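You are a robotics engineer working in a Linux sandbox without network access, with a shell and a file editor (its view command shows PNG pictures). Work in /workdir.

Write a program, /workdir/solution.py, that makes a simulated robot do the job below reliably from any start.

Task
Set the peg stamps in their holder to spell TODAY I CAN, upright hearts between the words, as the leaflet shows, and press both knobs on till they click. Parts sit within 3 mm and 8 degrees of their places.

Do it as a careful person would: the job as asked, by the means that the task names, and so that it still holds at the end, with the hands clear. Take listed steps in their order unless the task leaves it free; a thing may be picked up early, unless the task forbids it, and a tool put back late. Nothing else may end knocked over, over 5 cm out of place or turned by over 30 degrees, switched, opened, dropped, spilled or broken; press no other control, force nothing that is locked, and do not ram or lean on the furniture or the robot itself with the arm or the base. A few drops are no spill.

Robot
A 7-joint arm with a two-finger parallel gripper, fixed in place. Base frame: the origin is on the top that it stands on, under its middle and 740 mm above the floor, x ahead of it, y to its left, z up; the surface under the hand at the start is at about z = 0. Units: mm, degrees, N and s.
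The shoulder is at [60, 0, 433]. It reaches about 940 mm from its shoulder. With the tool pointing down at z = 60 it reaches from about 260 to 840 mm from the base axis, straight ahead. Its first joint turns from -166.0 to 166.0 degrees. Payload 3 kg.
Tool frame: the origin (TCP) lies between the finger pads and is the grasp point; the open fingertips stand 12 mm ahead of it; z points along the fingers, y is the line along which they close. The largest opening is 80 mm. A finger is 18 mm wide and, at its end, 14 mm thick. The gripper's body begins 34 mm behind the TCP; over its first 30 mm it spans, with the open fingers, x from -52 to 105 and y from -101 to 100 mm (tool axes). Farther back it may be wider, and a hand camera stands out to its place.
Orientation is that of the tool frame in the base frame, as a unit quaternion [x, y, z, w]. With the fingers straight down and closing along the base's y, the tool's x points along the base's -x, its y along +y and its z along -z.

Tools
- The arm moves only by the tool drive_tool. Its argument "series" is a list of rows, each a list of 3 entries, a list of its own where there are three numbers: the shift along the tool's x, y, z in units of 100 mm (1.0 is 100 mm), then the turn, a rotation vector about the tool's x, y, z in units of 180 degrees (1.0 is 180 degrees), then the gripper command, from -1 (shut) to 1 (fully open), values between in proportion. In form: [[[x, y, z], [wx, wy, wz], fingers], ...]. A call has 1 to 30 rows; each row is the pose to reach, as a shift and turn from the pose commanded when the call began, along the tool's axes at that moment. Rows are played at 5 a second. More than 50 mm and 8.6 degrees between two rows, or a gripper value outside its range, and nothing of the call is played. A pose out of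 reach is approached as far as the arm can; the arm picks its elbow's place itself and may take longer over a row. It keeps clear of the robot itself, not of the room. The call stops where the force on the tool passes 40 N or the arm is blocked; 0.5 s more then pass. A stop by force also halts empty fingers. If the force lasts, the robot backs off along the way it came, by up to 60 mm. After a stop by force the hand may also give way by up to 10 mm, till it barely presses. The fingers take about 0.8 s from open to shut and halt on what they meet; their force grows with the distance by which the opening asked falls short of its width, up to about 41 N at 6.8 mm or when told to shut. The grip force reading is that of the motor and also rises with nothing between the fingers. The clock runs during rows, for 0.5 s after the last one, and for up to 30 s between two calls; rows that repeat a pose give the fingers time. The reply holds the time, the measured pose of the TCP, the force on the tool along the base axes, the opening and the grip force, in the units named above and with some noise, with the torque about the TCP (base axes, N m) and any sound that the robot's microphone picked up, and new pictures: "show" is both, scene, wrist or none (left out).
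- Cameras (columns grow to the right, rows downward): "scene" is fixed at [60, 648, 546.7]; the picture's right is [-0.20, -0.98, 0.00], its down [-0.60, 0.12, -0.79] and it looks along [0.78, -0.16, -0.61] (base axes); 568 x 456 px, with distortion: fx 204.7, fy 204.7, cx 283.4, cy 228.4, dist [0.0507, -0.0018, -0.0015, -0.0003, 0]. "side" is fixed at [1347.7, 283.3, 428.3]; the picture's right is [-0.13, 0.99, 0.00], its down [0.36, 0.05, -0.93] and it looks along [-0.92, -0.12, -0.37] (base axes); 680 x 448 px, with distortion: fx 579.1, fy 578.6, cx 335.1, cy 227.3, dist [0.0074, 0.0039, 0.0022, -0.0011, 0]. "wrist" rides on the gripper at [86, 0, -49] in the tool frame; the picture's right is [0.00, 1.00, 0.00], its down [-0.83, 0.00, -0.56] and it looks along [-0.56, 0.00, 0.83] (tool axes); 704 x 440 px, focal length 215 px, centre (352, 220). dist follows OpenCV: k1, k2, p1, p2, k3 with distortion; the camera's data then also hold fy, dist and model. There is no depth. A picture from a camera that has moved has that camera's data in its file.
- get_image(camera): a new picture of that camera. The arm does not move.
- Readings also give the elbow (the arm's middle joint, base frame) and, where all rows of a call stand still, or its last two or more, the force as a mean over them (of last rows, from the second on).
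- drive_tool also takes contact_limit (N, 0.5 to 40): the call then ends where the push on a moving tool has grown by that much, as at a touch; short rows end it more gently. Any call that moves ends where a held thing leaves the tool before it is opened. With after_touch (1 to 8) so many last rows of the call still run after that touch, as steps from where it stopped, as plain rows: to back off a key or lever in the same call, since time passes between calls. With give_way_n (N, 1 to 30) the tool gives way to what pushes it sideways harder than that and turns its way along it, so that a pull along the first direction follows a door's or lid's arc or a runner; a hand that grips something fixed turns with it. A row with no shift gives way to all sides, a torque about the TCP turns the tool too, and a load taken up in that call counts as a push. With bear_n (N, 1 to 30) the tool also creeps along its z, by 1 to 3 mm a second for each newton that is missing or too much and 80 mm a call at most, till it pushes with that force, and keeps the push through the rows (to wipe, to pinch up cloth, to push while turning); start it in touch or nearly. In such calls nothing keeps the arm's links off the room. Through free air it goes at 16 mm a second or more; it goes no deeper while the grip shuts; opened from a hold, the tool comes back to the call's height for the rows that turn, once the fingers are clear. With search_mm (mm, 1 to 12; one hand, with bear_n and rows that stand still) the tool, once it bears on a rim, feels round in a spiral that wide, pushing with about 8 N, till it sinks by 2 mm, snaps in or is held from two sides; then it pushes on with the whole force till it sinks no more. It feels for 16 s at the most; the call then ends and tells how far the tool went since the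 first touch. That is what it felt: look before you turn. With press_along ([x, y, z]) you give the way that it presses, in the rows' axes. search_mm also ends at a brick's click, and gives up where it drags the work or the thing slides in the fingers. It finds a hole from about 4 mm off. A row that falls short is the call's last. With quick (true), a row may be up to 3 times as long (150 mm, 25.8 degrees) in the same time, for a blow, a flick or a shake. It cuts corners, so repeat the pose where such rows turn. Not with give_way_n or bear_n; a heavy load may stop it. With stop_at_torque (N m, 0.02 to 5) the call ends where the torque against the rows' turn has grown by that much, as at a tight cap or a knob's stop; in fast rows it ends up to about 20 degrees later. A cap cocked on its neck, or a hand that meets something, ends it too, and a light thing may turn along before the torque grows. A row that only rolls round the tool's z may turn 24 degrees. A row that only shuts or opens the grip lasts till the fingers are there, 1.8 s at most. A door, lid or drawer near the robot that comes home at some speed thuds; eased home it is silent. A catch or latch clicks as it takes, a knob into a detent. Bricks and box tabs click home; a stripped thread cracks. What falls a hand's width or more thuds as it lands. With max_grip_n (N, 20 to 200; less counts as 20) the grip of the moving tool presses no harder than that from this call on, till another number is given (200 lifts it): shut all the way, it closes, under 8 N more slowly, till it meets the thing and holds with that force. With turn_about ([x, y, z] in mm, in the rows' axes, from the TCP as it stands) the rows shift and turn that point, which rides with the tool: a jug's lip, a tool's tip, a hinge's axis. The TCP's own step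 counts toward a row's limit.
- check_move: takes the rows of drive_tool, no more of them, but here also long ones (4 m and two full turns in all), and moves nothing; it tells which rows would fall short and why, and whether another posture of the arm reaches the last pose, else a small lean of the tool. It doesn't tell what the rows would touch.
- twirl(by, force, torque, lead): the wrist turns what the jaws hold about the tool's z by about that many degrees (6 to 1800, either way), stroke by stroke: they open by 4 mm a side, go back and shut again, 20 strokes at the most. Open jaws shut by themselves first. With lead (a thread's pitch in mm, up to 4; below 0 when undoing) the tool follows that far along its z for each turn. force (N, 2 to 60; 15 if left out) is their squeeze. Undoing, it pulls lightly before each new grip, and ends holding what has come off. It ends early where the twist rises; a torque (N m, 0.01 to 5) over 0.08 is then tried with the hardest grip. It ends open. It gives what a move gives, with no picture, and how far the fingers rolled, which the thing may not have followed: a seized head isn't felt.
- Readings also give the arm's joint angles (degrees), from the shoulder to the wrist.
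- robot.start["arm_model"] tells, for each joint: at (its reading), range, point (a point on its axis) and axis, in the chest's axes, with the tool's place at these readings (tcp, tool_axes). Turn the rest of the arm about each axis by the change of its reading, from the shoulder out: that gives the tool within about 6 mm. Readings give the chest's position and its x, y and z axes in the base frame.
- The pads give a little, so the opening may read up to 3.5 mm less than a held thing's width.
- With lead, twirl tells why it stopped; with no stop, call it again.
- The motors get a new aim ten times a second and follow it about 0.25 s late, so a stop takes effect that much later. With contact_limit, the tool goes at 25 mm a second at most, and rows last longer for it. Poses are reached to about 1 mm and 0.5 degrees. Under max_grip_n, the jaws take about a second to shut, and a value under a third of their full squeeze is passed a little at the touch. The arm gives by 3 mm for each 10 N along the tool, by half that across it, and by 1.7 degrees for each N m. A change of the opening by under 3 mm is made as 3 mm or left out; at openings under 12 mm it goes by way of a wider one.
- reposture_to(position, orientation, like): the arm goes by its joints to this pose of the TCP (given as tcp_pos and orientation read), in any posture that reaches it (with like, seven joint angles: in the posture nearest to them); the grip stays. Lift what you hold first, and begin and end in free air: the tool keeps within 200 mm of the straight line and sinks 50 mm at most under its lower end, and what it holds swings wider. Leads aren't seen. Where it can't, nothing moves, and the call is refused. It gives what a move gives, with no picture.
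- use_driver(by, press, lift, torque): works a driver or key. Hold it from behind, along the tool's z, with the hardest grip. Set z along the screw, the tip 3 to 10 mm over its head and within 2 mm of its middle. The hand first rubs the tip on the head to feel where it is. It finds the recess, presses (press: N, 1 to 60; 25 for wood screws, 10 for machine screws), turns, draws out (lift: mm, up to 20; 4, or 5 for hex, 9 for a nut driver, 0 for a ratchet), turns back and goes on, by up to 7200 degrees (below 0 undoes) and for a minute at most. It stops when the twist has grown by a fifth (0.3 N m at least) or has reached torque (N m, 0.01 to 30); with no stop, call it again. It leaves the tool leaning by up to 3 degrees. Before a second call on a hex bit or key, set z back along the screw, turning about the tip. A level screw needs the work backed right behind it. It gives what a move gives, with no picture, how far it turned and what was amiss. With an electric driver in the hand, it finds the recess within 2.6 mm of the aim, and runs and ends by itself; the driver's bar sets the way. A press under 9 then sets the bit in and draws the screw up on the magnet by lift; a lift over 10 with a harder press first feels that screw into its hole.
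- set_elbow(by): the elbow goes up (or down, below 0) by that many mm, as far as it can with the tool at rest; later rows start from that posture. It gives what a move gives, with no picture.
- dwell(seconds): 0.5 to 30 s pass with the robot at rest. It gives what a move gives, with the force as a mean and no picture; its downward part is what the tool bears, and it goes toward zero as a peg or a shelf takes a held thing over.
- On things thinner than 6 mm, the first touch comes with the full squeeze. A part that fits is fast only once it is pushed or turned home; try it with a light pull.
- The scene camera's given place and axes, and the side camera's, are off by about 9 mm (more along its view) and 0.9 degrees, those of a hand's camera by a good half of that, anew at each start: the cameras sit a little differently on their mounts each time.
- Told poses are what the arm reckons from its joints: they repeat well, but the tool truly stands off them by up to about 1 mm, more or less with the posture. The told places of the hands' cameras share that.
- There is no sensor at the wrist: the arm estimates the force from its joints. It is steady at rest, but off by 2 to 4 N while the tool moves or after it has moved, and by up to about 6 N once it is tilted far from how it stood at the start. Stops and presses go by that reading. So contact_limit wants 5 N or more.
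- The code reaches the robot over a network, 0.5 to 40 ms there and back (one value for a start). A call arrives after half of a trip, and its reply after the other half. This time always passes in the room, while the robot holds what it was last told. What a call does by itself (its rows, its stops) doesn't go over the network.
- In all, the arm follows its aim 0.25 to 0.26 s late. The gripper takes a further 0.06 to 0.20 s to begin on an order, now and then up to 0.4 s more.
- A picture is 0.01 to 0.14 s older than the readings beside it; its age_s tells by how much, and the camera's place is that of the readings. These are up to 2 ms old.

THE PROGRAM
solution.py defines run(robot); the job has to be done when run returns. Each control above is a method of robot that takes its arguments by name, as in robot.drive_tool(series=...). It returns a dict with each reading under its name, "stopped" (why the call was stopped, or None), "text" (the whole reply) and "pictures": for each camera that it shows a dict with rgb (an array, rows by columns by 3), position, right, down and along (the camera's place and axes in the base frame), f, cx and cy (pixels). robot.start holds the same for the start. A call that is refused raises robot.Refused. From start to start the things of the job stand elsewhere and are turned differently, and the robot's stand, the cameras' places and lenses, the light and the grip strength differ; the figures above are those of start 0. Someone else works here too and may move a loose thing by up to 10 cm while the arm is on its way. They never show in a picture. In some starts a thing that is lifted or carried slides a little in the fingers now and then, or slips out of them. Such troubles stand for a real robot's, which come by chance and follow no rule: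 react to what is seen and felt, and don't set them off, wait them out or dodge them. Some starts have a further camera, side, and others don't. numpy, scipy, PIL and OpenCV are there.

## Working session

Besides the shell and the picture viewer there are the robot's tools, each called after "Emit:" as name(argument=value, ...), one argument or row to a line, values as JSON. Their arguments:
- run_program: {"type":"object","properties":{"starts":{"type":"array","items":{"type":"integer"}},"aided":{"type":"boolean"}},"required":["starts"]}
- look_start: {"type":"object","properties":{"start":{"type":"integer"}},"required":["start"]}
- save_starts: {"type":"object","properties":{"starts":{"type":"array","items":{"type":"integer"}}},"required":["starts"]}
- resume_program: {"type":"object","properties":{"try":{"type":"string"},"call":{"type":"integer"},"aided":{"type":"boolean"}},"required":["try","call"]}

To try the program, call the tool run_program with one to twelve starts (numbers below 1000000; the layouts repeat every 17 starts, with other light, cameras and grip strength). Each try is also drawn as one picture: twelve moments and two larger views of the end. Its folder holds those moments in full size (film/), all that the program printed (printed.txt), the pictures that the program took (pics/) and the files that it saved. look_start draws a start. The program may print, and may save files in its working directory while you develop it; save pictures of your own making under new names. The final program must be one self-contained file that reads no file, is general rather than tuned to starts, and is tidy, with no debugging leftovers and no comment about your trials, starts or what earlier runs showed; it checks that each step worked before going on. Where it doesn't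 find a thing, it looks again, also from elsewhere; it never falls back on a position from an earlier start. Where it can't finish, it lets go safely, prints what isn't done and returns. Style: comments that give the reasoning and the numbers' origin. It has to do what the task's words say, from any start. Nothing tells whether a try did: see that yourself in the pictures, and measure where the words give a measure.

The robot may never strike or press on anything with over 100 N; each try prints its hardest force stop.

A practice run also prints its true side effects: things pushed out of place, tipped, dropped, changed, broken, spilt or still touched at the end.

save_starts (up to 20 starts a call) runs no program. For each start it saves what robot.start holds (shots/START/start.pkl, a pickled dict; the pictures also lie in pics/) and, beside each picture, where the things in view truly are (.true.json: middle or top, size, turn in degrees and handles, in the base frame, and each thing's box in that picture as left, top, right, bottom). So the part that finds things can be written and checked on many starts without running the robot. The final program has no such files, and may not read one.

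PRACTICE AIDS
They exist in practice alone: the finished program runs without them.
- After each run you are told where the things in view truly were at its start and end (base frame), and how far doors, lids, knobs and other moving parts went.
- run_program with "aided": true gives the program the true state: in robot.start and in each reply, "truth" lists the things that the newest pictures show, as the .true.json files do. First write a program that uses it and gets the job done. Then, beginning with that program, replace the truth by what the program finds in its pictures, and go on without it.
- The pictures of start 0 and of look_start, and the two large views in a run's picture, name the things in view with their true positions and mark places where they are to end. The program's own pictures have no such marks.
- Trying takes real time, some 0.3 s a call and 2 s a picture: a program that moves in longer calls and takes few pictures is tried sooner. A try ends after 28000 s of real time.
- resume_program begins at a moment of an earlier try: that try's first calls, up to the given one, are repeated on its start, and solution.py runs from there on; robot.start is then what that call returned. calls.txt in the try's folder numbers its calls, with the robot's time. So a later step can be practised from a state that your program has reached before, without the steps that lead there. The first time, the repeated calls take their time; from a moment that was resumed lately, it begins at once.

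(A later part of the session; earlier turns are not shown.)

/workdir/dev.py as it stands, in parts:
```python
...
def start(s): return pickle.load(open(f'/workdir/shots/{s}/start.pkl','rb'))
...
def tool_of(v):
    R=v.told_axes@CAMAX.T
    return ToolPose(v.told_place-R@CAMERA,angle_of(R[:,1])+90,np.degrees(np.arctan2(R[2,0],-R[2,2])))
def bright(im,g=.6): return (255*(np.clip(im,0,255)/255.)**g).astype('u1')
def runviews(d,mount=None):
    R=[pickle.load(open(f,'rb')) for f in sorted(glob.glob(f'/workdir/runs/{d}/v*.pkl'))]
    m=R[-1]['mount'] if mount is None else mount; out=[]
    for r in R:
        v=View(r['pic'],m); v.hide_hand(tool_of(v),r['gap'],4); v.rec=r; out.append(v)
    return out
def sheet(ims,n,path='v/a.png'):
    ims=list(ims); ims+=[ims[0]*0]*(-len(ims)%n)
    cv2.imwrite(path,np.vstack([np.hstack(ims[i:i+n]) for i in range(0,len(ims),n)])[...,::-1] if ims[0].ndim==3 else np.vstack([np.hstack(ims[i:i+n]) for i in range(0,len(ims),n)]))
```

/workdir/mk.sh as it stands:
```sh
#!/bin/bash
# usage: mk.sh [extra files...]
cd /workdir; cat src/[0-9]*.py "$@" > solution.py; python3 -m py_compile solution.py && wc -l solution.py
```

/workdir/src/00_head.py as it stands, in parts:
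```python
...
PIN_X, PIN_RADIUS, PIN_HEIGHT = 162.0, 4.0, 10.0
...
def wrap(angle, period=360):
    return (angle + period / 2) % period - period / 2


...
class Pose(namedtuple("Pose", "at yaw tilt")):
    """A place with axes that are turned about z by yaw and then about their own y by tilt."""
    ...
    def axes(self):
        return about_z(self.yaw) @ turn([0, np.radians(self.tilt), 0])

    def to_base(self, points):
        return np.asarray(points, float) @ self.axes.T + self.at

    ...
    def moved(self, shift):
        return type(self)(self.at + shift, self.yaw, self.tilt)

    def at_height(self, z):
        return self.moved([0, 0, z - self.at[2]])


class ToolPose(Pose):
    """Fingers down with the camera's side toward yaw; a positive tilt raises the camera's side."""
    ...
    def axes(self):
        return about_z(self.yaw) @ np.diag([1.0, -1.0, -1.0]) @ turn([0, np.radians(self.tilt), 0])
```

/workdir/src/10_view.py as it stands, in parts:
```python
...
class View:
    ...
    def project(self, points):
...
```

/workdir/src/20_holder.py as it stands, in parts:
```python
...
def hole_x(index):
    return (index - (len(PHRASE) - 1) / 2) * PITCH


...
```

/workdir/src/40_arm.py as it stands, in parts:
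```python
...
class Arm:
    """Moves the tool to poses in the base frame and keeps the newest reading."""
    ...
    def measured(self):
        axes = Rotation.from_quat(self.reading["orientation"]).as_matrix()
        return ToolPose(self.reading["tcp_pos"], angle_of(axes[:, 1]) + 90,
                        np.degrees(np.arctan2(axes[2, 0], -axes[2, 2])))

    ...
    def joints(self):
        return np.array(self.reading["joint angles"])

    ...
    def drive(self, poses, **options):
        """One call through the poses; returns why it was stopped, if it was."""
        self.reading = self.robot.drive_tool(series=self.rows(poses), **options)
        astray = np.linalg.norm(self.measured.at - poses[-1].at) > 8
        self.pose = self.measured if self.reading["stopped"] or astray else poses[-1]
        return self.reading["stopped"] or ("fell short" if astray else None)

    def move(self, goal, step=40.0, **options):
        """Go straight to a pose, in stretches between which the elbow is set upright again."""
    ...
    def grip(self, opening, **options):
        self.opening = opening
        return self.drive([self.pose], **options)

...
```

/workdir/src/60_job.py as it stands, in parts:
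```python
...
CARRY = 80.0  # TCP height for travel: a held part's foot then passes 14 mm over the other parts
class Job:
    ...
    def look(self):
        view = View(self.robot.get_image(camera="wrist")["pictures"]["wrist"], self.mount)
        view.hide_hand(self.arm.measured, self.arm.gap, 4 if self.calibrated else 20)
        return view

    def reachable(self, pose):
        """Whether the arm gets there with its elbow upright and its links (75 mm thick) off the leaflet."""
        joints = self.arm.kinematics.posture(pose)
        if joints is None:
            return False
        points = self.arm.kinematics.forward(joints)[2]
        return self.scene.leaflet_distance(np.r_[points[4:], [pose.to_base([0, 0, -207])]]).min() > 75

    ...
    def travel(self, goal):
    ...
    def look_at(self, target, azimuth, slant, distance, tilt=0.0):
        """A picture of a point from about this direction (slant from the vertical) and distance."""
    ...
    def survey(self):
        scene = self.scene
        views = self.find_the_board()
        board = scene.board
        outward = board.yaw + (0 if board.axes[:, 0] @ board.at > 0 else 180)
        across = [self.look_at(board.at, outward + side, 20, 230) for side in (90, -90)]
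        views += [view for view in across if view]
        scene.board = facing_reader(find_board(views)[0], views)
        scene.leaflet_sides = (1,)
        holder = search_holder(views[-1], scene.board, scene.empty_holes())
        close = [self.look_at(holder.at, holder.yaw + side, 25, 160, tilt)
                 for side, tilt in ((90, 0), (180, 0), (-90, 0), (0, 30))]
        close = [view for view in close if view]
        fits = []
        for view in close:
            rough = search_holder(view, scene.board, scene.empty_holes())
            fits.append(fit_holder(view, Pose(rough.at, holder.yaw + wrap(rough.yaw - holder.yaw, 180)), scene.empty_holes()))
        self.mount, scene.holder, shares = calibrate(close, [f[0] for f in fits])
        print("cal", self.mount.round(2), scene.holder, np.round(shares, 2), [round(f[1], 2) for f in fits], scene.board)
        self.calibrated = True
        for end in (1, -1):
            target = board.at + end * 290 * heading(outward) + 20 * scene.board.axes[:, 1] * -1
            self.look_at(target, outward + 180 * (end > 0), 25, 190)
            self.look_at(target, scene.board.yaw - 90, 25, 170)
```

View /workdir/v/a.png

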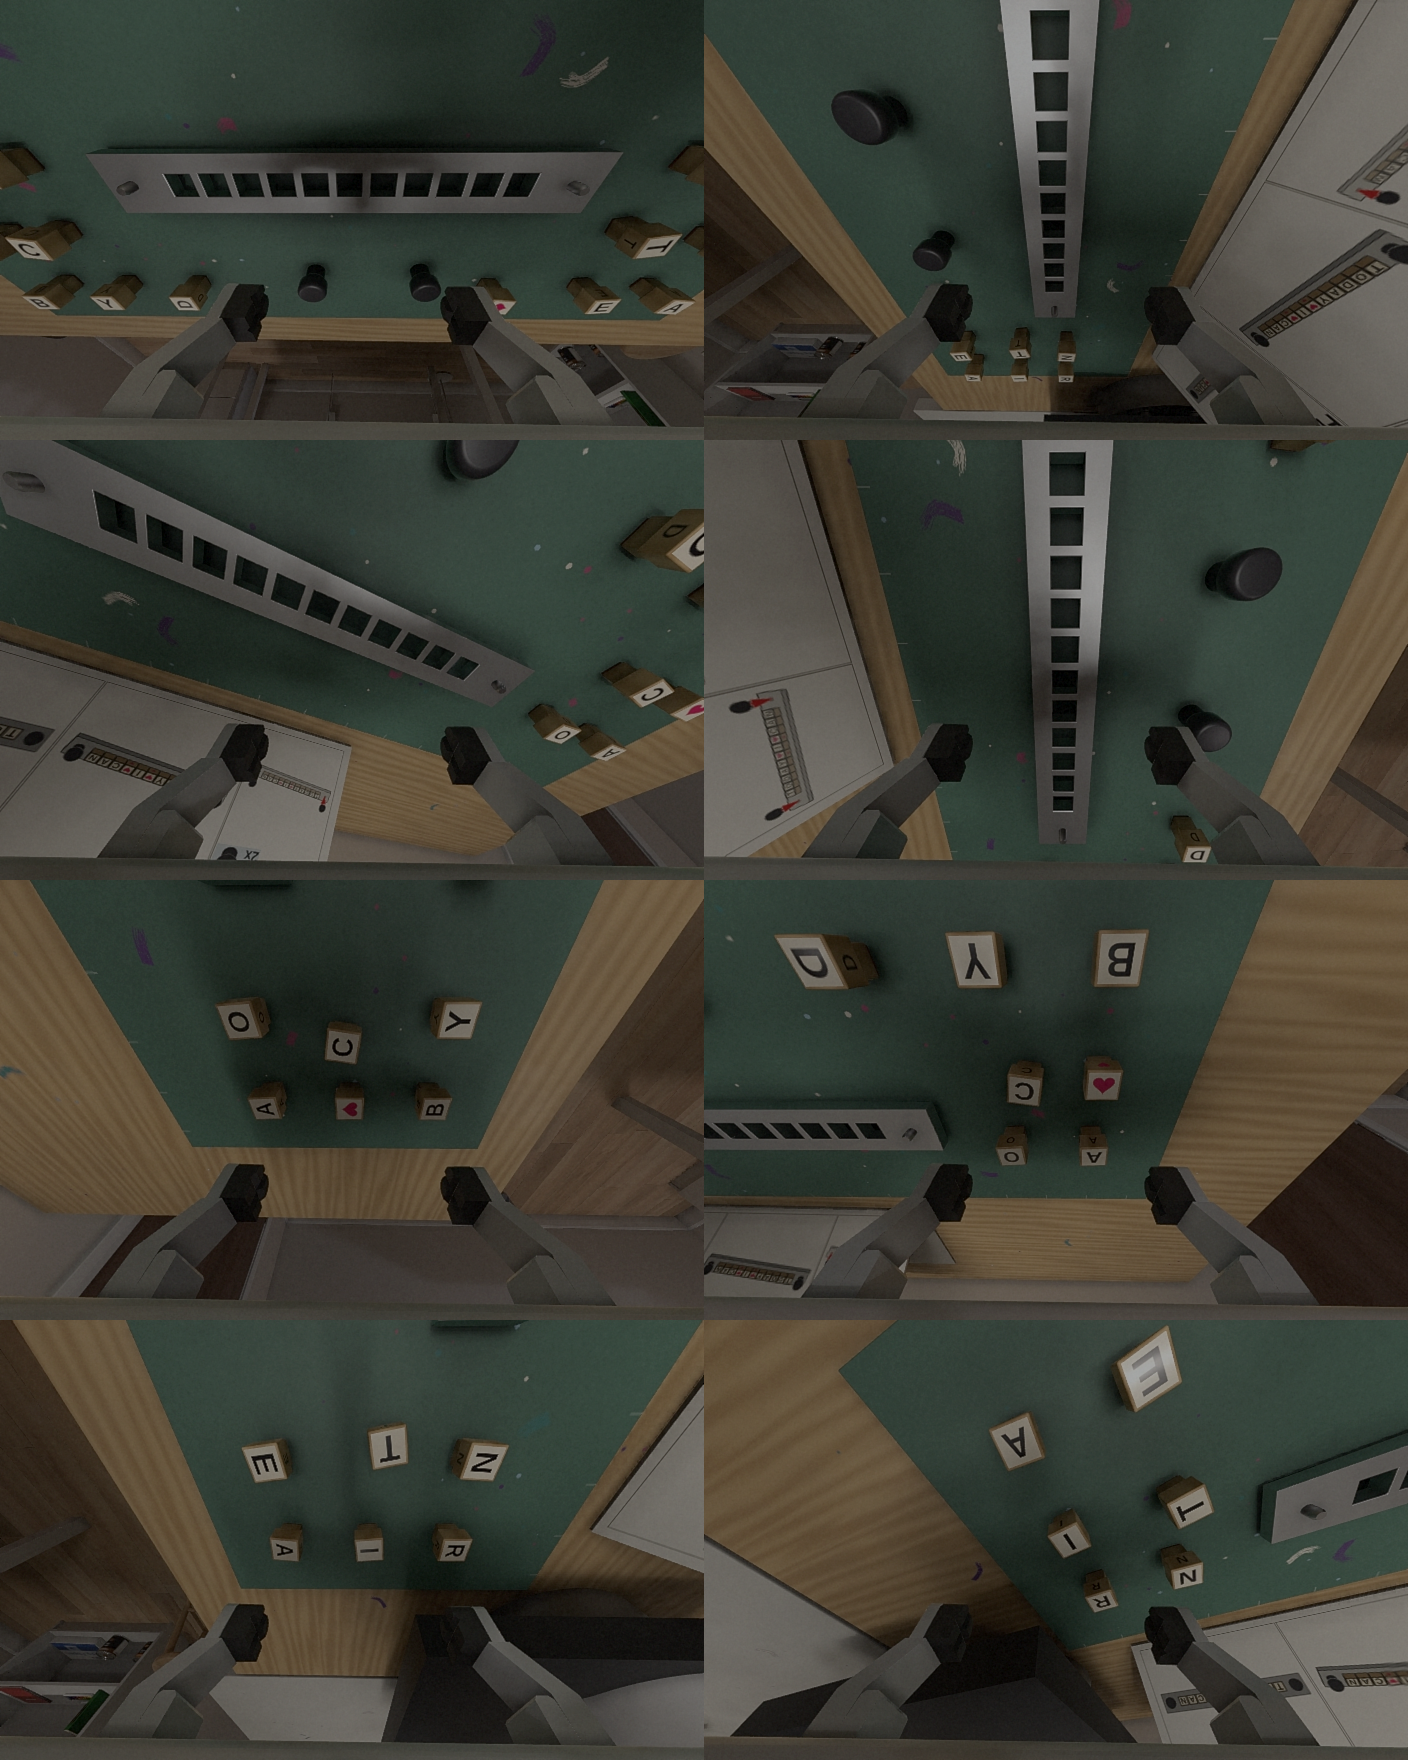

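```bash
cd /workdir && cat > dbg.py <<'E'


# ---- development only
import pickle as _pk, builtins as _bi
_LOGF=open('log.txt','w')
def dbg(*a): _bi.print(*a,file=_LOGF,flush=True)
np.set_printoptions(suppress=True,precision=2,linewidth=200)
_STD=('stopped','text','time','tcp_pos','orientation','force','wrist_torque','finger_gap','gripper_force','joint angles','elbow','chest position','chest axes','truth','pictures',"joints allow a turn about the tool's z of",'stops so far')
_drive=Arm.drive
def _d(self,poses,**o):
    r=_drive(self,poses,**o); g=self.reading; m=self.measured; t=poses[-1]
    extra={k:v for k,v in g.items() if k not in _STD}
    dbg('  mv t%.0f'%g['time'],t.at.round(1),round(t.yaw,1),round(t.tilt,1),'err',(m.at-t.at).round(1),'F',g['force'],'gap',g['finger_gap'],g['gripper_force'],'q',np.round(g['joint angles']).astype(int).tolist(),o or '',r or '',extra or '')
    return r
Arm.drive=_d
_st=Arm.straighten
def _s(self):
    q=self.joints; _st(self)
    if abs(q-self.joints).max()>0: dbg('  straighten',q.round(),self.joints.round(),(self.measured.at-self.pose.at).round(1))
Arm.straighten=_s
_look=Job.look; _LOG=[]
def _l(self,*a,**k):
    got={}; rb=self.robot
    class P:
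        def __getattr__(s,n): return getattr(rb,n)
        def get_image(s,**kw): got.update(rb.get_image(**kw)); return got
    self.robot=P()
    try: v=_look(self,*a,**k)
    finally: self.robot=rb
    dbg('  pic',len(_LOG))
    _pk.dump(dict(pic=got['pictures']['wrist'],gap=self.arm.gap,mount=self.mount,truth=got.get('truth'),t=self.arm.reading['time'],holder=self.scene.holder and tuple(self.scene.holder),board=self.scene.board and tuple(self.scene.board)),open('v%03d.pkl'%len(_LOG),'wb'))
    v.truth=got.get('truth')
    _LOG.append(1)
    return v
Job.look=_l
E
sed -i 's/        print("cal"/        dbg("cal"/' src/60_job.py
cat > x2.py <<'E'
def run(robot):
    job=Job(robot); job.survey(); arm=job.arm; sc=job.scene
    job.travel(ToolPose(sc.holder.at+[0,0,200],sc.board.yaw+90))
    T={}
    for t in job.look().truth+robot.start['truth']: T.setdefault(t['name'],[]).append(t)
    dbg(list(T))
    H=sc.holder; H=Pose(H.at,sc.board.yaw+wrap(H.yaw-sc.board.yaw,180))
    def pickplace(t,target,yaw0,z,off=(0,0),knob=False):
        c=np.array(t['centre'],float)
        best=None
        for d in (0,180):
            g=ToolPose([c[0],c[1],z],yaw0+d); p=ToolPose([target[0],target[1],z],H.yaw+d)
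            if job.reachable(g) and job.reachable(p): best=g,p
        g,p=best
        arm.grip(36 if not knob else 42)
        job.travel(g.at_height(CARRY)); job.look()
        arm.move(g.at_height(55)); job.look()
        arm.move(g,contact_limit=8); job.look()
        arm.grip(0); job.look()
        arm.move(g.at_height(CARRY)); job.look()
        job.travel(p.at_height(CARRY)); job.look()
        p=p.moved(H.axes@[off[0],off[1],0])
        arm.move(p.at_height(z+20+(10 if knob else 0))); job.look()
        if knob:
            arm.move(p.at_height(z+10),step=2,contact_limit=6); dbg(arm.reading['text']); job.look()
            arm.drive([arm.pose]*6,bear_n=20); dbg(arm.reading['text']); job.look()
        else:
            arm.move(p.at_height(z-3),step=2,contact_limit=6); dbg(arm.reading['text']); job.look()
            if arm.measured.at[2]>z+10:
                arm.drive([arm.pose]*6,bear_n=10,search_mm=4); dbg(arm.reading['text']); job.look()
        arm.grip(36 if not knob else 42); job.look()
        arm.move(arm.pose.at_height(CARRY)); v=job.look()
        dbg([x for x in v.truth if x['name'] in (t['name'],'stamp holder')])
    for name,i,off in (('letter t stamp',0,(0,0)),('letter d stamp',2,(1,0)),('letter c stamp',3,(0,2))):
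        t=T[name][0]; pickplace(t,H.to_base([hole_x(i),0,0]),t['yaw'],34,off)
    k=[n for n in T if 'knob' in n][0]
    t=T[k][0]; pickplace(t,H.to_base([PIN_X,0,0]),H.yaw,33,knob=True)
    job.look_at(H.to_base([PIN_X,0,0]),H.yaw-90,60,100)
    job.look_at(H.to_base([-PIN_X,0,0]),H.yaw-90,45,110)
E
./mk.sh dbg.py x2.py
```

```text
772 solution.py
```

Emit:
run_program(
  starts=[5],
  aided=true,
)

```text
start 5: the program ran to its end; ended at 169 s after 152 calls; force stops 0; side effects: none; picture: runs/007_start5/film.png
truly, at the start (base frame, mm): stamp holder middle [508.0, 202.0, 19.0], turned -179.0 degrees; letter t stamp middle [267.0, 245.0, 22.0], turned 101.0 degrees; letter o stamp middle [759.0, 190.0, 22.0], turned -175.0 degrees; letter d stamp middle [677.0, 329.0, 22.0], turned -89.0 degrees; letter a stamp middle [187.0, 323.0, 22.0], turned 175.0 degrees; letter y stamp middle [757.0, 330.0, 22.0], turned -179.0 degrees; heart stamp middle [828.0, 261.0, 22.0], turned 1.0 degrees; letter i stamp middle [188.0, 253.0, 22.0], turned -174.0 degrees; heart stamp middle [357.0, 327.0, 22.0], turned -95.0 degrees; letter c stamp middle [775.0, 256.0, 22.0], turned 172.0 degrees; letter a stamp middle [829.0, 191.0, 22.0], turned -176.0 degrees; letter n stamp middle [259.0, 184.0, 22.0], turned 177.0 degrees; holder knob middle [545.0, 311.0, 22.0], turned 66.0 degrees; holder knob middle [434.0, 308.0, 22.0], turned -143.0 degrees; stamping board middle [508.0, 237.0, 3.0], turned -179.0 degrees; prompt stamp leaflet middle [398.0, -54.0, 133.0], turned 179.0 degrees
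truly, at the end (base frame, mm): stamp holder middle [508.0, 202.0, 19.0], turned -179.0 degrees; letter t stamp middle [633.0, 203.0, 23.0], turned -179.0 degrees; letter o stamp middle [759.0, 190.0, 22.0], turned -175.0 degrees; letter d stamp middle [583.0, 203.0, 23.0], turned -179.0 degrees; letter a stamp middle [187.0, 323.0, 22.0], turned 175.0 degrees; letter y stamp middle [757.0, 330.0, 22.0], turned -179.0 degrees; heart stamp middle [828.0, 261.0, 22.0], turned 1.0 degrees; letter i stamp middle [188.0, 253.0, 22.0], turned -174.0 degrees; heart stamp middle [357.0, 327.0, 22.0], turned -95.0 degrees; letter c stamp middle [558.0, 203.0, 23.0], turned -179.0 degrees; letter a stamp middle [829.0, 191.0, 22.0], turned -176.0 degrees; letter n stamp middle [259.0, 184.0, 22.0], turned 177.0 degrees; holder knob middle [346.0, 200.0, 38.0], turned 65.0 degrees; holder knob middle [434.0, 308.0, 22.0], turned -143.0 degrees; letter b stamp middle [827.0, 331.0, 22.0], turned -179.0 degrees; stamping board middle [508.0, 237.0, 3.0], turned -179.0 degrees
```

```bash
cd /workdir && sed -n '/^\[/,$p' runs/007_start5/log.txt | cut -c1-420 | grep -v '^joint\|^elbow\|^chest\|^orient\|^wrist_t\|^joints' | head -150
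```

```text
['stamp holder', 'letter t stamp', 'letter o stamp', 'letter d stamp', 'letter a stamp', 'letter y stamp', 'heart stamp', 'letter i stamp', 'letter c stamp', 'letter n stamp', 'holder knob', 'stamping board', 'prompt stamp leaflet']
  mv t68 [507.8 202.4 221.4] 270.0 0.0 err [ 0.   0.2 -0.4] F [-1.2, 1.1, -1.3] gap 35.7 0.0 q [23, 12, 1, 139, -1, 29, -65]   {'mean force': [-1.25, 1.15, -1.45]}
  mv t70 [267. 245.  80.] 281.0 0.0 err [-0.3 -0.2 -0.3] F [0.0, 1.9, 0.0] gap 35.7 0.1 q [51, 27, -3, 163, -7, -10, -46]   
  pic 11
  mv t72 [267. 245.  55.] 281.0 0.0 err [ 0.  -0.2  0.2] F [-0.6, 1.6, -1.0] gap 35.7 0.0 q [52, 33, -3, 161, -7, -14, -46]   
  pic 12
  mv t73 [267. 245.  34.] 281.0 0.0 err [-0.3 -0.3  0.3] F [-0.2, 0.9, -0.5] gap 35.7 0.1 q [52, 38, -3, 158, -7, -16, -45] {'contact_limit': 8}  
  pic 13
  mv t74 [267. 245.  34.] 281.0 0.0 err [-0.3 -0.4  0.2] F [-0.2, 1.0, -0.5] gap 22.4 27.9 q [52, 38, -3, 158, -7, -16, -45]   {'mean force': [-0.2, 0.91, -0.5]}
  pic 14
  mv t75 [267. 245.  80.] 281.0 0.0 err [-0.2 -0.5 -0.4] F [0.3, 1.9, -0.3] gap 22.4 28.3 q [51, 27, -3, 163, -8, -10, -45]   
  pic 15
  mv t78 [596.2 207.7  80. ] 352.6 0.0 err [ 0.6 -0.5  0.7] F [0.3, 1.4, -0.2] gap 22.4 27.7 q [-1, 44, 19, 116, -33, 25, -130]   
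  straighten [  -1.   44.   19.  116.  -33.   25. -130.] [  20.   42.    1.  117.   -1.   21. -151.] [0.3 0.1 0.2]
  mv t81 [632.8 203.6  80. ] 360.5 0.0 err [-0.1  0.6 -0.1] F [0.1, 1.2, -1.7] gap 22.4 28.4 q [17, 45, 2, 110, -4, 25, -158]   
  pic 16
  mv t83 [632.8 203.6  54. ] 360.5 0.0 err [ 0.1 -0.2 -0.2] F [0.1, 0.5, -0.7] gap 22.4 28.0 q [17, 49, 2, 108, -5, 24, -158]   
  pic 17
  mv t86 [632.8 203.6  31. ] 360.5 0.0 err [0.7 0.1 4. ] F [0.4, 1.2, 1.5] gap 22.4 27.7 q [17, 51, 2, 106, -5, 23, -157] {'contact_limit': 6} stopped in row 12: the force on the tool changed by as much as was asked; the commanded pose now lies on the row's line, as far along as the tool got {'stopped in row 12': "the force on the tool changed by as much as was asked; the commanded pose now lies on the row's line, as
time: 85.6
tcp_pos: [633.5, 203.7, 35.0]
force: [0.4, 1.2, 1.5]
finger_gap: 22.4
gripper_force: 27.7
stopped in row 12: the force on the tool changed by as much as was asked; the commanded pose now lies on the row's line, as far along as the tool got
  pic 18
  mv t87 [633.5 203.7  35. ] 0.6 -0.0 err [-0.1 -0.1 -0.1] F [-0.5, 1.4, 0.8] gap 36.5 0.1 q [17, 51, 2, 106, -5, 23, -158]   {'mean force': [-0.34, 1.37, 0.97]}
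  pic 19
  mv t88 [633.5 203.7  80. ] 0.6 -0.0 err [-0.8  0.  -0.6] F [0.9, 0.8, -0.5] gap 36.5 0.0 q [16, 45, 3, 110, -6, 26, -157]   
  pic 20
[{'name': 'stamp holder', 'centre': [508.0, 202.0, 19.0], 'size': [364.0, 48.0, 26.0], 'yaw': -179.0, 'tilt': 0, 'foot_top_z': [6.0, 32.0]}, {'name': 'letter t stamp', 'centre': [633.0, 203.0, 23.0], 'size': [23.0, 23.0, 31.0], 'yaw': -179.0, 'tilt': 0, 'foot_top_z': [7.0, 38.0]}]
  mv t89 [633.5 203.7  80. ] 0.6 -0.0 err [-0.7  0.  -0.6] F [0.8, 0.8, -0.6] gap 36.5 0.2 q [16, 45, 3, 110, -6, 26, -157]   {'mean force': [0.89, 0.8, -0.57]}
  mv t91 [669.8 308.1  80. ] -74.1 -0.0 err [-0.4 -0.3 -0.1] F [-0.1, 0.3, -1.0] gap 36.5 0.0 q [36, 55, -10, 90, 14, 37, -87]   
  mv t92 [677. 329.  80.] -89.0 0.0 err [-0.7 -0.1 -0.7] F [-0.8, 1.2, -0.2] gap 36.5 0.1 q [40, 58, -14, 85, 19, 39, -73]   
  straighten [ 40.  58. -14.  85.  19.  39. -73.] [ 27.  57.   1.  85.  -1.  38. -62.] [0.4 0.3 0. ]
  pic 21
  mv t94 [677. 329.  55.] -89.0 0.0 err [ 0.3 -0.5 -0.2] F [-0.1, 0.6, -0.1] gap 36.5 0.0 q [27, 60, 1, 83, -1, 37, -62]   
  pic 22
  mv t96 [677. 329.  34.] -89.0 0.0 err [ 0.1  0.  -0.1] F [-1.1, 1.6, -1.7] gap 36.5 0.0 q [27, 63, 1, 81, -1, 36, -62] {'contact_limit': 8}  
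  pic 23
  mv t97 [677. 329.  34.] -89.0 0.0 err [ 0.1  0.1 -0.2] F [-1.1, 1.7, -1.5] gap 22.4 27.4 q [27, 63, 1, 81, -1, 36, -62]   {'mean force': [-1.15, 1.67, -1.47]}
  pic 24
  mv t98 [677. 329.  80.] -89.0 0.0 err [ 0.4 -0.3  0.2] F [-0.2, 0.6, 0.0] gap 22.4 28.2 q [27, 57, 1, 85, -2, 38, -62]   
  pic 25
  mv t101 [598.5 224.1  80. ] -164.4 0.0 err [ 0.2 -0.2  0.4] F [0.6, -0.5, -1.0] gap 22.4 28.0 q [36, 43, -12, 115, 20, 24, -7]   
  straighten [ 36.  43. -12. 115.  20.  24.  -7.] [ 22.  42.   0. 115.   0.  23.   7.] [0.7 0.  0.3]
  mv t103 [582.8 203.1  80. ] -179.5 0.0 err [0.2 0.  0.3] F [0.1, 1.9, -1.6] gap 22.4 28.5 q [24, 40, -2, 120, 5, 19, 17]   
  pic 26
  mv t104 [581.8 203.1  54. ] -179.5 0.0 err [-0.1  0.4  0.3] F [0.0, 1.8, -1.6] gap 22.4 27.9 q [24, 44, -2, 119, 5, 17, 17]   
  pic 27
  mv t107 [581.8 203.1  31. ] -179.5 0.0 err [0.5 0.1 3.8] F [-0.6, 0.2, 0.8] gap 22.4 27.9 q [24, 47, -2, 117, 5, 16, 17] {'contact_limit': 6} stopped in row 12: the force on the tool changed by as much as was asked; the commanded pose now lies on the row's line, as far along as the tool got {'stopped in row 12': "the force on the tool changed by as much as was asked; the commanded pose now lies on the row's line, a
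time: 107.3
tcp_pos: [582.3, 203.2, 34.8]
force: [-0.6, 0.2, 0.8]
finger_gap: 22.4
gripper_force: 27.9
stopped in row 12: the force on the tool changed by as much as was asked; the commanded pose now lies on the row's line, as far along as the tool got
  pic 28
  mv t108 [582.3 203.2  34.8] 180.6 -0.2 err [0.  0.1 0. ] F [-0.5, 0.0, 0.3] gap 36.5 0.1 q [24, 47, -2, 117, 5, 16, 17]   {'mean force': [-0.53, 0.2, 0.38]}
  pic 29
  mv t110 [582.3 203.2  80. ] 180.6 -0.2 err [-0.5 -0.4 -0.1] F [0.2, 1.8, -1.2] gap 36.5 0.1 q [24, 40, -2, 121, 5, 19, 17]   
  pic 30
[{'name': 'stamp holder', 'centre': [508.0, 202.0, 19.0], 'size': [364.0, 48.0, 26.0], 'yaw': -179.0, 'tilt': 0, 'foot_top_z': [6.0, 32.0]}, {'name': 'letter d stamp', 'centre': [583.0, 203.0, 23.0], 'size': [23.0, 23.0, 31.0], 'yaw': -179.0, 'tilt': 0, 'foot_top_z': [7.0, 38.0]}]
  mv t110 [582.3 203.2  80. ] 180.6 -0.2 err [-0.5 -0.4 -0.3] F [0.3, 1.8, -1.1] gap 36.5 0.0 q [24, 40, -2, 121, 5, 19, 17]   {'mean force': [0.17, 1.89, -1.04]}
  mv t113 [661.1 224.8  80. ] 250.7 -0.1 err [ 0.2 -0.4 -0.1] F [0.5, 0.7, -0.3] gap 36.5 0.1 q [10, 50, 11, 101, -16, 31, -40]   
  straighten [ 10.  50.  11. 101. -16.  31. -40.] [ 20.  49.   1. 102.  -1.  29. -50.] [-0.1  0.1  0.1]
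  mv t116 [740.  246.4  80. ] 320.8 -0.0 err [ 0.  -0.5  0.3] F [-1.5, -0.1, -0.8] gap 36.5 0.1 q [9, 62, 14, 76, -19, 44, -111]   
  straighten [   9.   62.   14.   76.  -19.   44. -111.] [  20.   61.   -1.   77.    1.   43. -121.] [ 0.4 -0.2  0. ]
  mv t119 [775. 256.  80.] 352.0 0.0 err [ 0.   0.1 -0.5] F [0.4, 0.9, 1.1] gap 36.5 0.1 q [16, 69, 5, 61, -7, 51, -150]   
  pic 31
  mv t120 [775. 256.  55.] 352.0 0.0 err [ 0.3 -0.1  0. ] F [-1.0, 1.6, -0.6] gap 36.5 0.1 q [16, 73, 5, 57, -7, 50, -150]   
  pic 32
  mv t122 [775. 256.  34.] 352.0 0.0 err [ 0.  -0.2 -0.1] F [0.5, -0.5, 0.0] gap 36.5 0.1 q [16, 76, 5, 54, -7, 50, -150] {'contact_limit': 8}  
  pic 33
  mv t123 [775. 256.  34.] 352.0 0.0 err [ 0.  -0.2 -0.1] F [0.4, -0.5, -0.1] gap 22.4 28.0 q [16, 76, 5, 54, -7, 50, -150]   {'mean force': [0.44, -0.48, -0.04]}
  pic 34
  mv t124 [775. 256.  80.] 352.0 0.0 err [-0.1  0.1 -0.1] F [-1.6, 0.5, -0.7] gap 22.4 27.8 q [16, 69, 6, 61, -7, 51, -149]   
  pic 35
  mv t126 [557.8 202.8  80. ] 360.5 0.0 err [-0.5  0.3  0.2] F [0.6, 0.7, -1.0] gap 22.4 28.3 q [16, 38, 5, 125, -9, 17, -152]   
  pic 36
  mv t127 [557.8 200.8  54. ] 360.5 0.0 err [ 0.2  0.1 -0.1] F [-1.1, 1.0, -0.2] gap 22.4 27.4 q [16, 42, 4, 123, -10, 15, -151]   
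  pic 37
  mv t128 [557.8 200.8  31. ] 360.5 0.0 err [ 0.2  0.2 19.1] F [-0.6, 1.0, -1.8] gap 22.4 27.9 q [16, 43, 4, 123, -10, 15, -151] {'contact_limit': 6} stopped in row 4: the force on the tool changed by as much as was asked; the commanded pose now lies on the row's line, as far along as the tool got {'stopped in row 4': "the force on the tool changed by as much as was asked; the commanded pose now lies on the row's lin
time: 128.4
tcp_pos: [558.0, 201.0, 50.1]
force: [-0.6, 1.0, -1.8]
finger_gap: 22.4
gripper_force: 27.9
stopped in row 4: the force on the tool changed by as much as was asked; the commanded pose now lies on the row's line, as far along as the tool got
  pic 38
  mv t134 [558.  201.   50.1] 0.6 -0.1 err [  0.3   2.1 -15.5] F [0.3, 1.3, 0.4] gap 22.4 28.2 q [17, 45, 4, 121, -12, 14, -150] {'bear_n': 10, 'search_mm': 4} stopped in row 6: it sank and bears again, or is held from two sides; the commanded pose is now the measured one {'mean force': [-0.75, 0.32, 5.27], 'the tool went since the first touch': [-0.1, 2.0, -15.0], 'stopped in row 6': 'it sank and bears again, or is 
time: 133.9
tcp_pos: [558.3, 203.1, 34.6]
force: [0.3, 1.3, 0.4]
mean force: [-0.75, 0.32, 5.27]
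finger_gap: 22.4
gripper_force: 28.2
the tool went since the first touch: [-0.1, 2.0, -15.0]
stopped in row 6: it sank and bears again, or is held from two sides; the commanded pose is now the measured one
  pic 39
  mv t135 [558.3 203.1  34.6] 0.7 -0.1 err [ 0.   0.  -0.1] F [-0.1, 1.2, -0.3] gap 36.5 0.1 q [17, 45, 4, 121, -12, 14, -150]   {'mean force': [-0.02, 1.26, -0.26]}
  pic 40
  mv t136 [558.3 203.1  80. ] 0.7 -0.1 err [-0.3  0.1  0. ] F [-0.7, 3.3, -1.3] gap 36.5 0.1 q [15, 38, 5, 125, -12, 17, -150]   
  pic 41
[{'name': 'stamp holder', 'centre': [508.0, 202.0, 19.0], 'size': [364.0, 48.0, 26.0], 'yaw': -179.0, 'tilt': 0, 'foot_top_z': [6.0, 32.0]}, {'name': 'letter c stamp', 'centre': [558.0, 203.0, 23.0], 'size': [23.0, 23.0, 31.0], 'yaw': -179.0, 'tilt': 0, 'foot_top_z': [7.0, 38.0]}]
  mv t137 [558.3 203.1  80. ] 0.7 -0.1 err [-0.3  0.1 -0.2] F [-0.9, 3.2, -1.3] gap 42.6 0.0 q [15, 38, 5, 125, -12, 17, -150]   {'mean force': [-0.77, 3.29, -1.4]}
  mv t139 [545. 311.  80.] 0.5 0.0 err [ 0.3  0.5 -0.6] F [0.2, 1.8, -1.4] gap 42.6 0.1 q [26, 42, 6, 117, -10, 22, -141]   
  pic 42
  mv t140 [545. 311.  55.] 0.5 0.0 err [0.2 0.3 0.2] F [-0.2, 1.7, -0.6] gap 42.6 0.1 q [26, 46, 5, 115, -11, 20, -140]   
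  pic 43
  mv t141 [545. 311.  33.] 0.5 0.0 err [ 0.5  0.  -0.4] F [-0.4, 0.3, -0.7] gap 42.6 0.1 q [27, 49, 5, 113, -12, 18, -140] {'contact_limit': 8}  
  pic 44
  mv t142 [545. 311.  33.] 0.5 0.0 err [ 0.5  0.  -0.4] F [-0.3, 0.4, -0.8] gap 27.4 28.4 q [27, 49, 5, 113, -12, 18, -140]   {'mean force': [-0.29, 0.36, -0.73]}
  pic 45
  mv t144 [545. 311.  80.] 0.5 0.0 err [-0.1 -0.2  0. ] F [-0.1, 1.3, -0.1] gap 27.4 28.2 q [26, 42, 5, 117, -10, 22, -141]   
  pic 46
  mv t146 [345.8 200.8  80. ] 0.5 0.0 err [-0.1 -0.1  0.5] F [0.8, 0.9, -0.9] gap 27.4 28.0 q [35, 27, -3, 158, -17, -5, -132]   
  straighten [  35.   27.   -3.  158.  -17.   -5. -132.] [  35.   27.   -1.  159.   -5.   -5. -142.] [ 0.4 -0.   0.5]
  pic 47
  mv t148 [345.8 200.8  63. ] 0.5 0.0 err [0.5 0.1 0. ] F [1.1, 1.3, -0.9] gap 27.4 28.1 q [36, 31, -2, 157, -5, -8, -141]   
  pic 48
  mv t150 [345.8 200.8  43. ] 0.5 0.0 err [ 0.4 -0.   7.1] F [-0.1, 1.5, -0.6] gap 27.4 27.9 q [36, 34, -2, 156, -6, -9, -141] {'contact_limit': 6} stopped in row 10: the force on the tool changed by as much as was asked; the commanded pose now lies on the row's line, as far along as the tool got {'stopped in row 10': "the force on the tool changed by as much as was asked; the commanded pose now lies on the row's lin
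time: 150.2
tcp_pos: [346.2, 200.8, 50.1]
force: [-0.1, 1.5, -0.6]
finger_gap: 27.4
gripper_force: 27.9
stopped in row 10: the force on the tool changed by as much as was asked; the commanded pose now lies on the row's line, as far along as the tool got
  pic 49
  mv t152 [346.2 200.8  50.1] 0.7 -0.1 err [ 0.2  0.  -1.5] F [0.0, -0.9, 19.2] gap 27.4 28.1 q [36, 34, -2, 156, -6, -10, -141] {'bear_n': 20}  {'mean force': [0.03, -0.93, 16.83], 'heard': 'snap'}
time: 152.0
tcp_pos: [346.4, 200.8, 48.6]
force: [0.0, -0.9, 19.2]
mean force: [0.03, -0.93, 16.83]
finger_gap: 27.4
gripper_force: 28.1
heard: snap
  pic 50
  mv t154 [346.2 200.8  50.1] 0.7 -0.1 err [ 0.2  0.  -1.6] F [0.9, 2.0, 0.8] gap 42.2 0.0 q [36, 34, -2, 156, -6, -10, -141]   {'mean force': [0.89, 2.1, 0.93]}
  pic 51
  mv t155 [346.2 200.8  80. ] 0.7 -0.1 err [-0.6 -0.6 -8.1] F [-0.9, 1.2, -0.2] gap 42.2 0.1 q [35, 29, -2, 158, -6, -7, -140]  fell short 
  pic 52
[{'name': 'stamp holder', 'centre': [508.0, 202.0, 19.0], 'size': [364.0, 48.0, 26.0], 'yaw': -179.0, 'tilt': 0, 'foot_top_z': [6.0, 32.0]}, {'name': 'holder knob', 'centre': [346.0, 200.0, 38.0], 'size': [29.0, 29.0, 31.0], 'yaw': 65.0, 'tilt': 0, 'foot_top_z': [22.0, 53.0]}, {'name': 'holder knob', 'centre': [434.0, 308.0, 22.0], 'size': [29.0, 29.0, 31.0], 'yaw': -143.0, 'tilt': 0, 'foot_top_z': [6.0, 37.0]}]
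  mv t157 [451.5 198.8  72.6] -70.6 -4.4 err [0.4 0.  0.1] F [-0.1, 1.4, -1.1] gap 42.2 0.0 q [24, 32, 5, 142, 23, 5, -104]   
  straighten [  24.   32.    5.  142.   23.    5. -104.] [ 18.  33.   8. 143.   4.   4. -89.] [ 0.2 -0.1  0.2]
  mv t161 [557.4 197.4  73.2] -141.7 -8.8 err [ 0.4 -0.2 -0.3] F [1.0, 1.1, -0.5] gap 42.2 0.2 q [26, 39, -1, 128, 31, 4, -43]   
  straighten [ 26.  39.  -1. 128.  31.   4. -43.] [ 17.  39.   4. 130.   3.   3. -21.] [ 0.3 -0.1 -0.1]
  mv t165 [663.3 195.9  73.9] -212.8 -13.1 err [0.2 0.6 0.3] F [-0.8, 1.4, -1.3] gap 42.2 0.1 q [46, 53, -25, 107, 26, 18, 40]   
  straighten [ 46.  53. -25. 107.  26.  18.  40.] [ 30.  48. -11. 108.  -8.  16.  64.] [0.2 0.3 0.6]
  mv t168 [710.3 195.3  74.1] -244.5 -15.0 err [ 0.1 -0.   0.2] F [-0.4, 0.8, -1.6] gap 42.2 0.1 q [36, 57, -19, 92, 2, 33, 89]   
```

View /workdir/runs/007_start5/film.png

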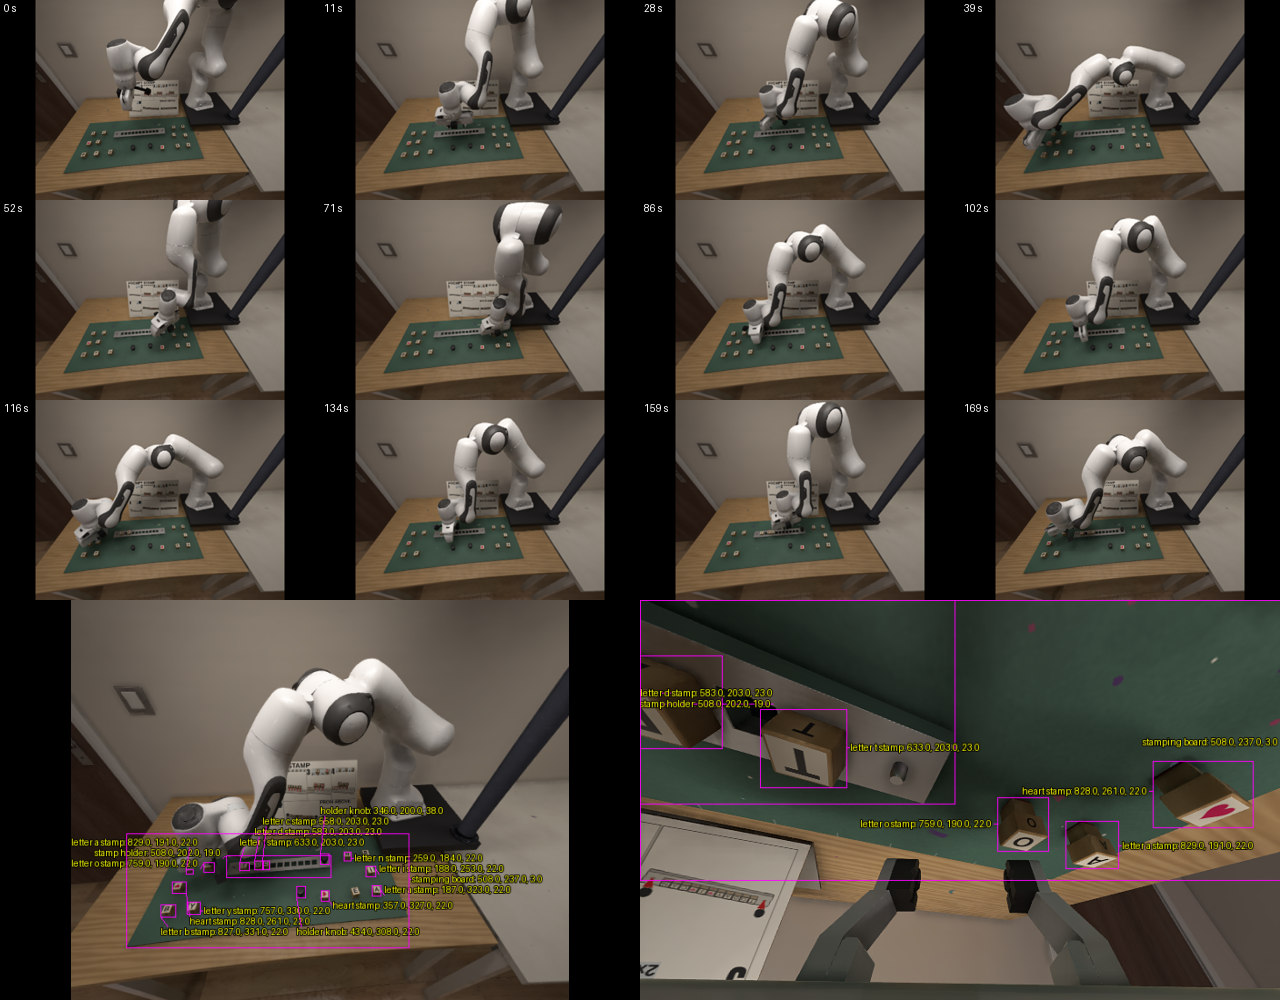

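```bash
cd /workdir && cat > t6.py <<'E'
from dev import *
V=runviews('007_start5')
c=lambda v: cv2.resize(bright(v.rgb,.6)[130:370,212:492],None,fx=1.7,fy=1.7,interpolation=cv2.INTER_CUBIC)
sheet([c(V[i]) for i in (11,12,13,14,15,16,17,18,20,42,44,46,47,48,50)],3)
E
python3 t6.py
```

```text
(no output)
```

View /workdir/v/a.png

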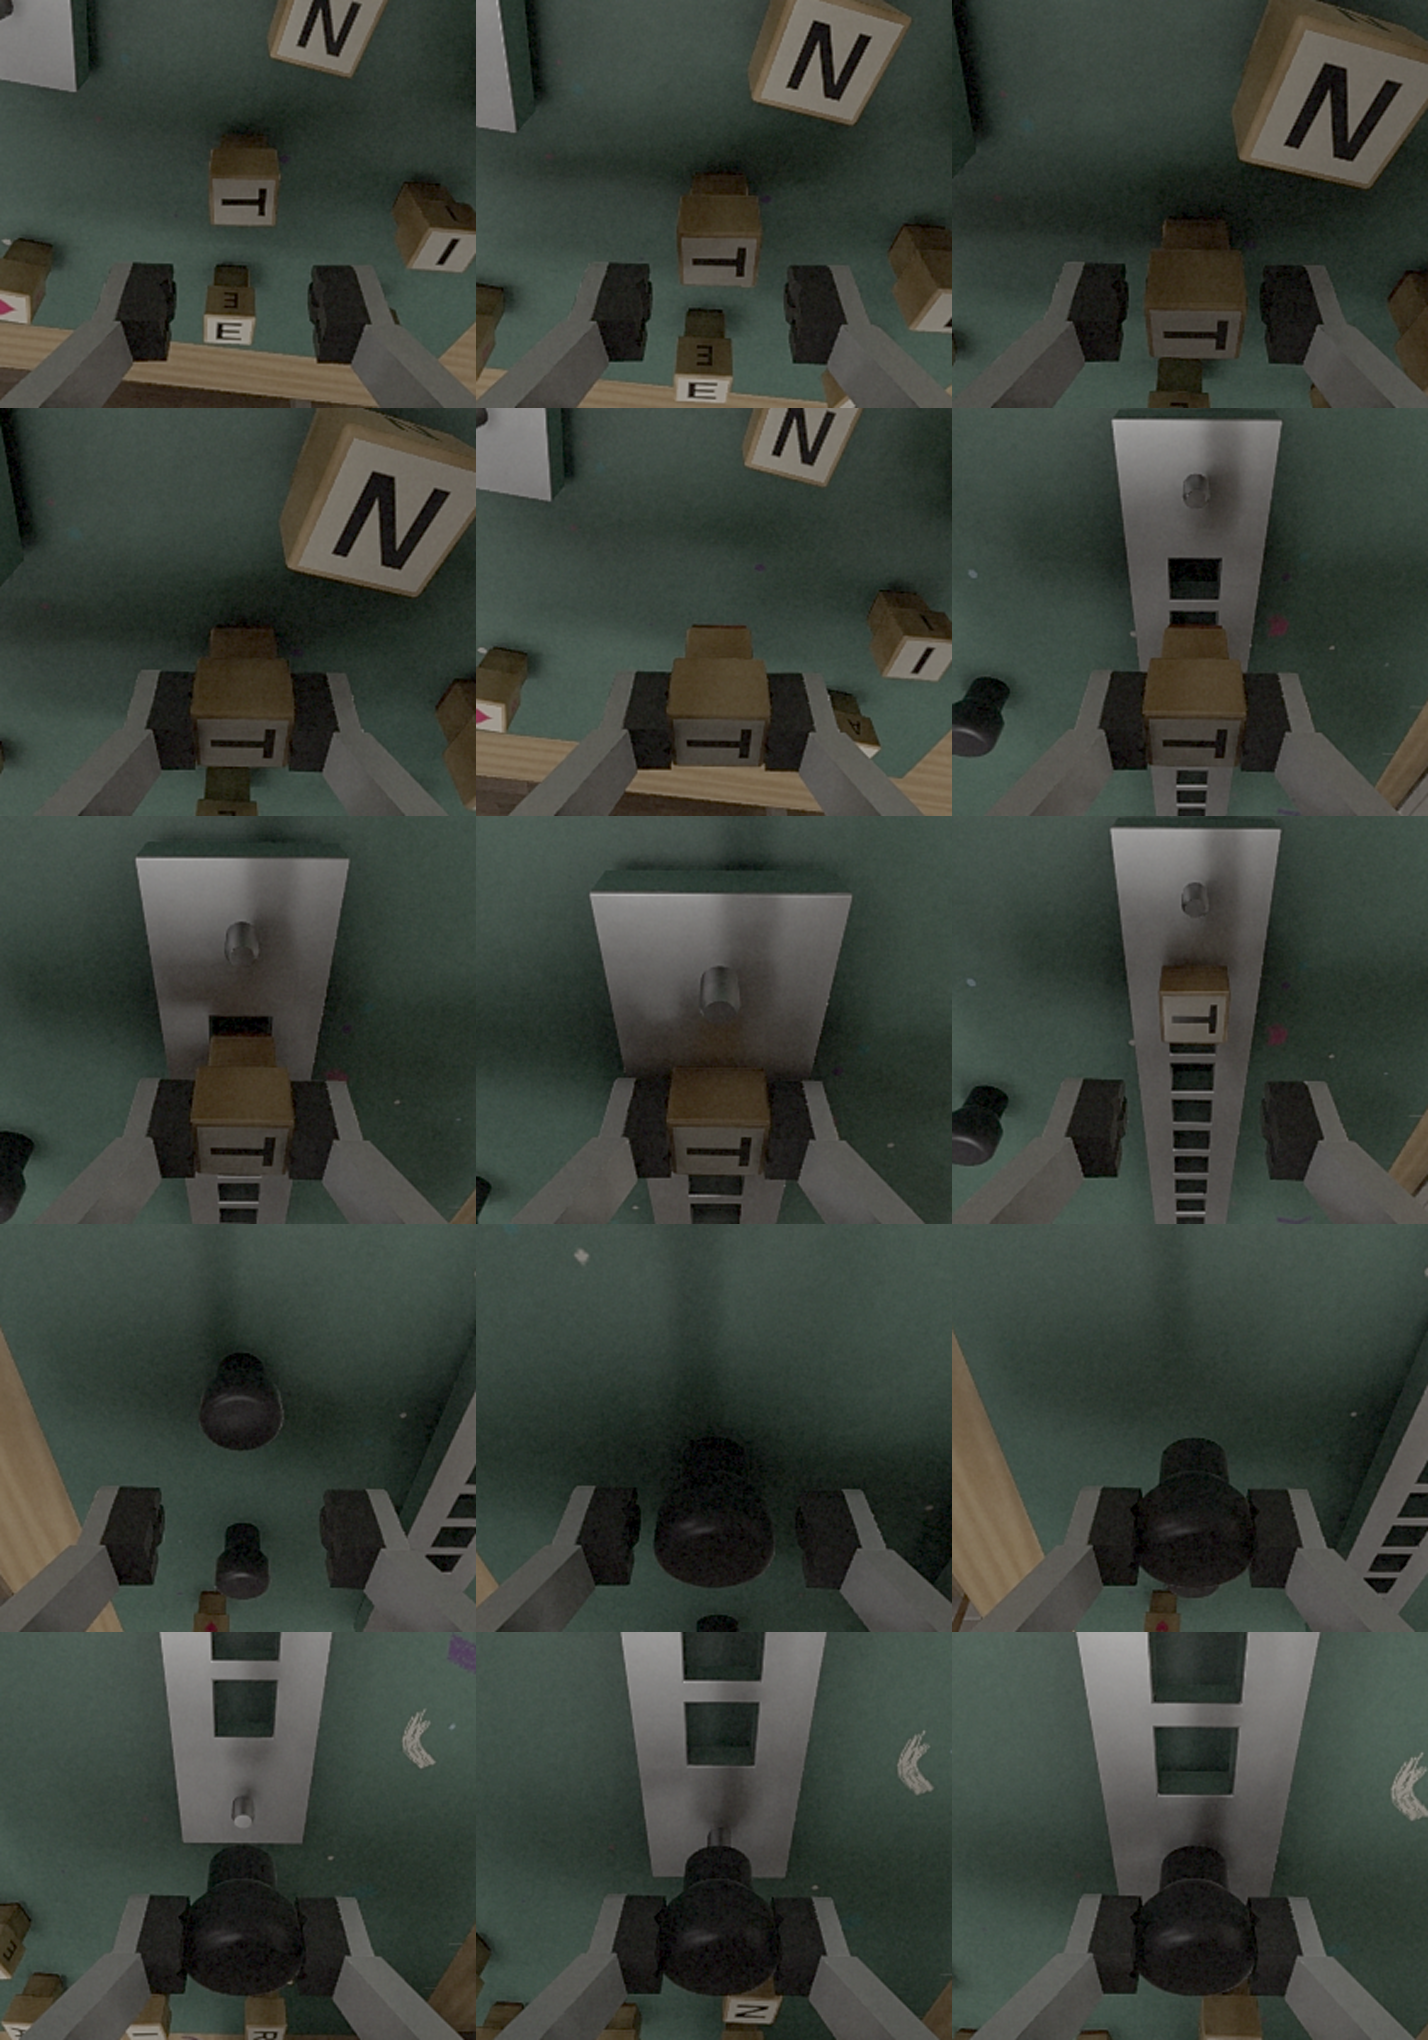

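```bash
cd /workdir && cat > t6.py <<'E'
from dev import *
V=runviews('007_start5')
def crop(v,cen,polys,S=8,h=45,g=.5):
    u=v.project(cen).round().astype(int); x0,y0=u[0]-h,u[1]-h
    M=np.array([[S,0,-x0*S],[0,S,-y0*S]],float)
    im=cv2.warpAffine(bright(v.rgb,g),M,(2*h*S,2*h*S),flags=cv2.INTER_CUBIC)
    for p in polys:
        q=(v.project(p)-[x0,y0])*S
        for a in q: cv2.circle(im,tuple(int(round(k)) for k in a),1,(255,255,0),-1)
    return im
def box(h,z0,z1):
    out=[]
    t=np.linspace(-1,1,9)
    for z in (z0,z1):
        for s in (1,-1):
            out+=[np.c_[t*h,t*0+s*h,t*0+z],np.c_[t*0+s*h,t*h,t*0+z]]
    for a in (1,-1):
        for b in (1,-1): out.append(np.c_[t*0+a*h,t*0+b*h,(z0+z1)/2+t*(z1-z0)/2])
    return np.concatenate(out)
def sil(v,P,prof):
    a=np.radians(np.arange(0,360,6)); out=[]
    for (z0,r0),(z1,r1) in zip(prof,prof[1:]):
        pts=P.to_base(np.r_[np.c_[r0*np.cos(a),r0*np.sin(a),a*0+z0],np.c_[r1*np.cos(a),r1*np.sin(a),a*0+z1]])
        out.append(pts)
    return out
ims=[]
for i in (15,25):
    v=V[i]; t=tool_of(v); P=Pose(t.at+[0,0,3],t.yaw)
    ims.append(crop(v,P.to_base([0,0,-14]),[P.to_base(box(11.5,-16,0)),P.to_base(box(9,-31,-16)),P.to_base(box(10.25,0,0))],S=7))
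prof=[(-31,9),(-17,9),(-11,14.5),(-4,14.5),(0,10)]
v=V[46]; t=tool_of(v); P=Pose(t.at+[0,0,4.4],t.yaw); ims.append(crop(v,P.to_base([0,0,-14]),[],S=7,h=45))
ims.append(crop(v,P.to_base([0,0,-14]),sil(v,P,prof),S=7,h=45))
v=V[4]; P=Pose([545,311,37],0)
v=V[5]; ims.append(crop(v,P.to_base([0,0,-14]),[],S=7,h=45)); ims.append(crop(v,P.to_base([0,0,-14]),sil(v,P,prof),S=7,h=45))
sheet(ims,2)
E
python3 t6.py
```

```text
(no output)
```

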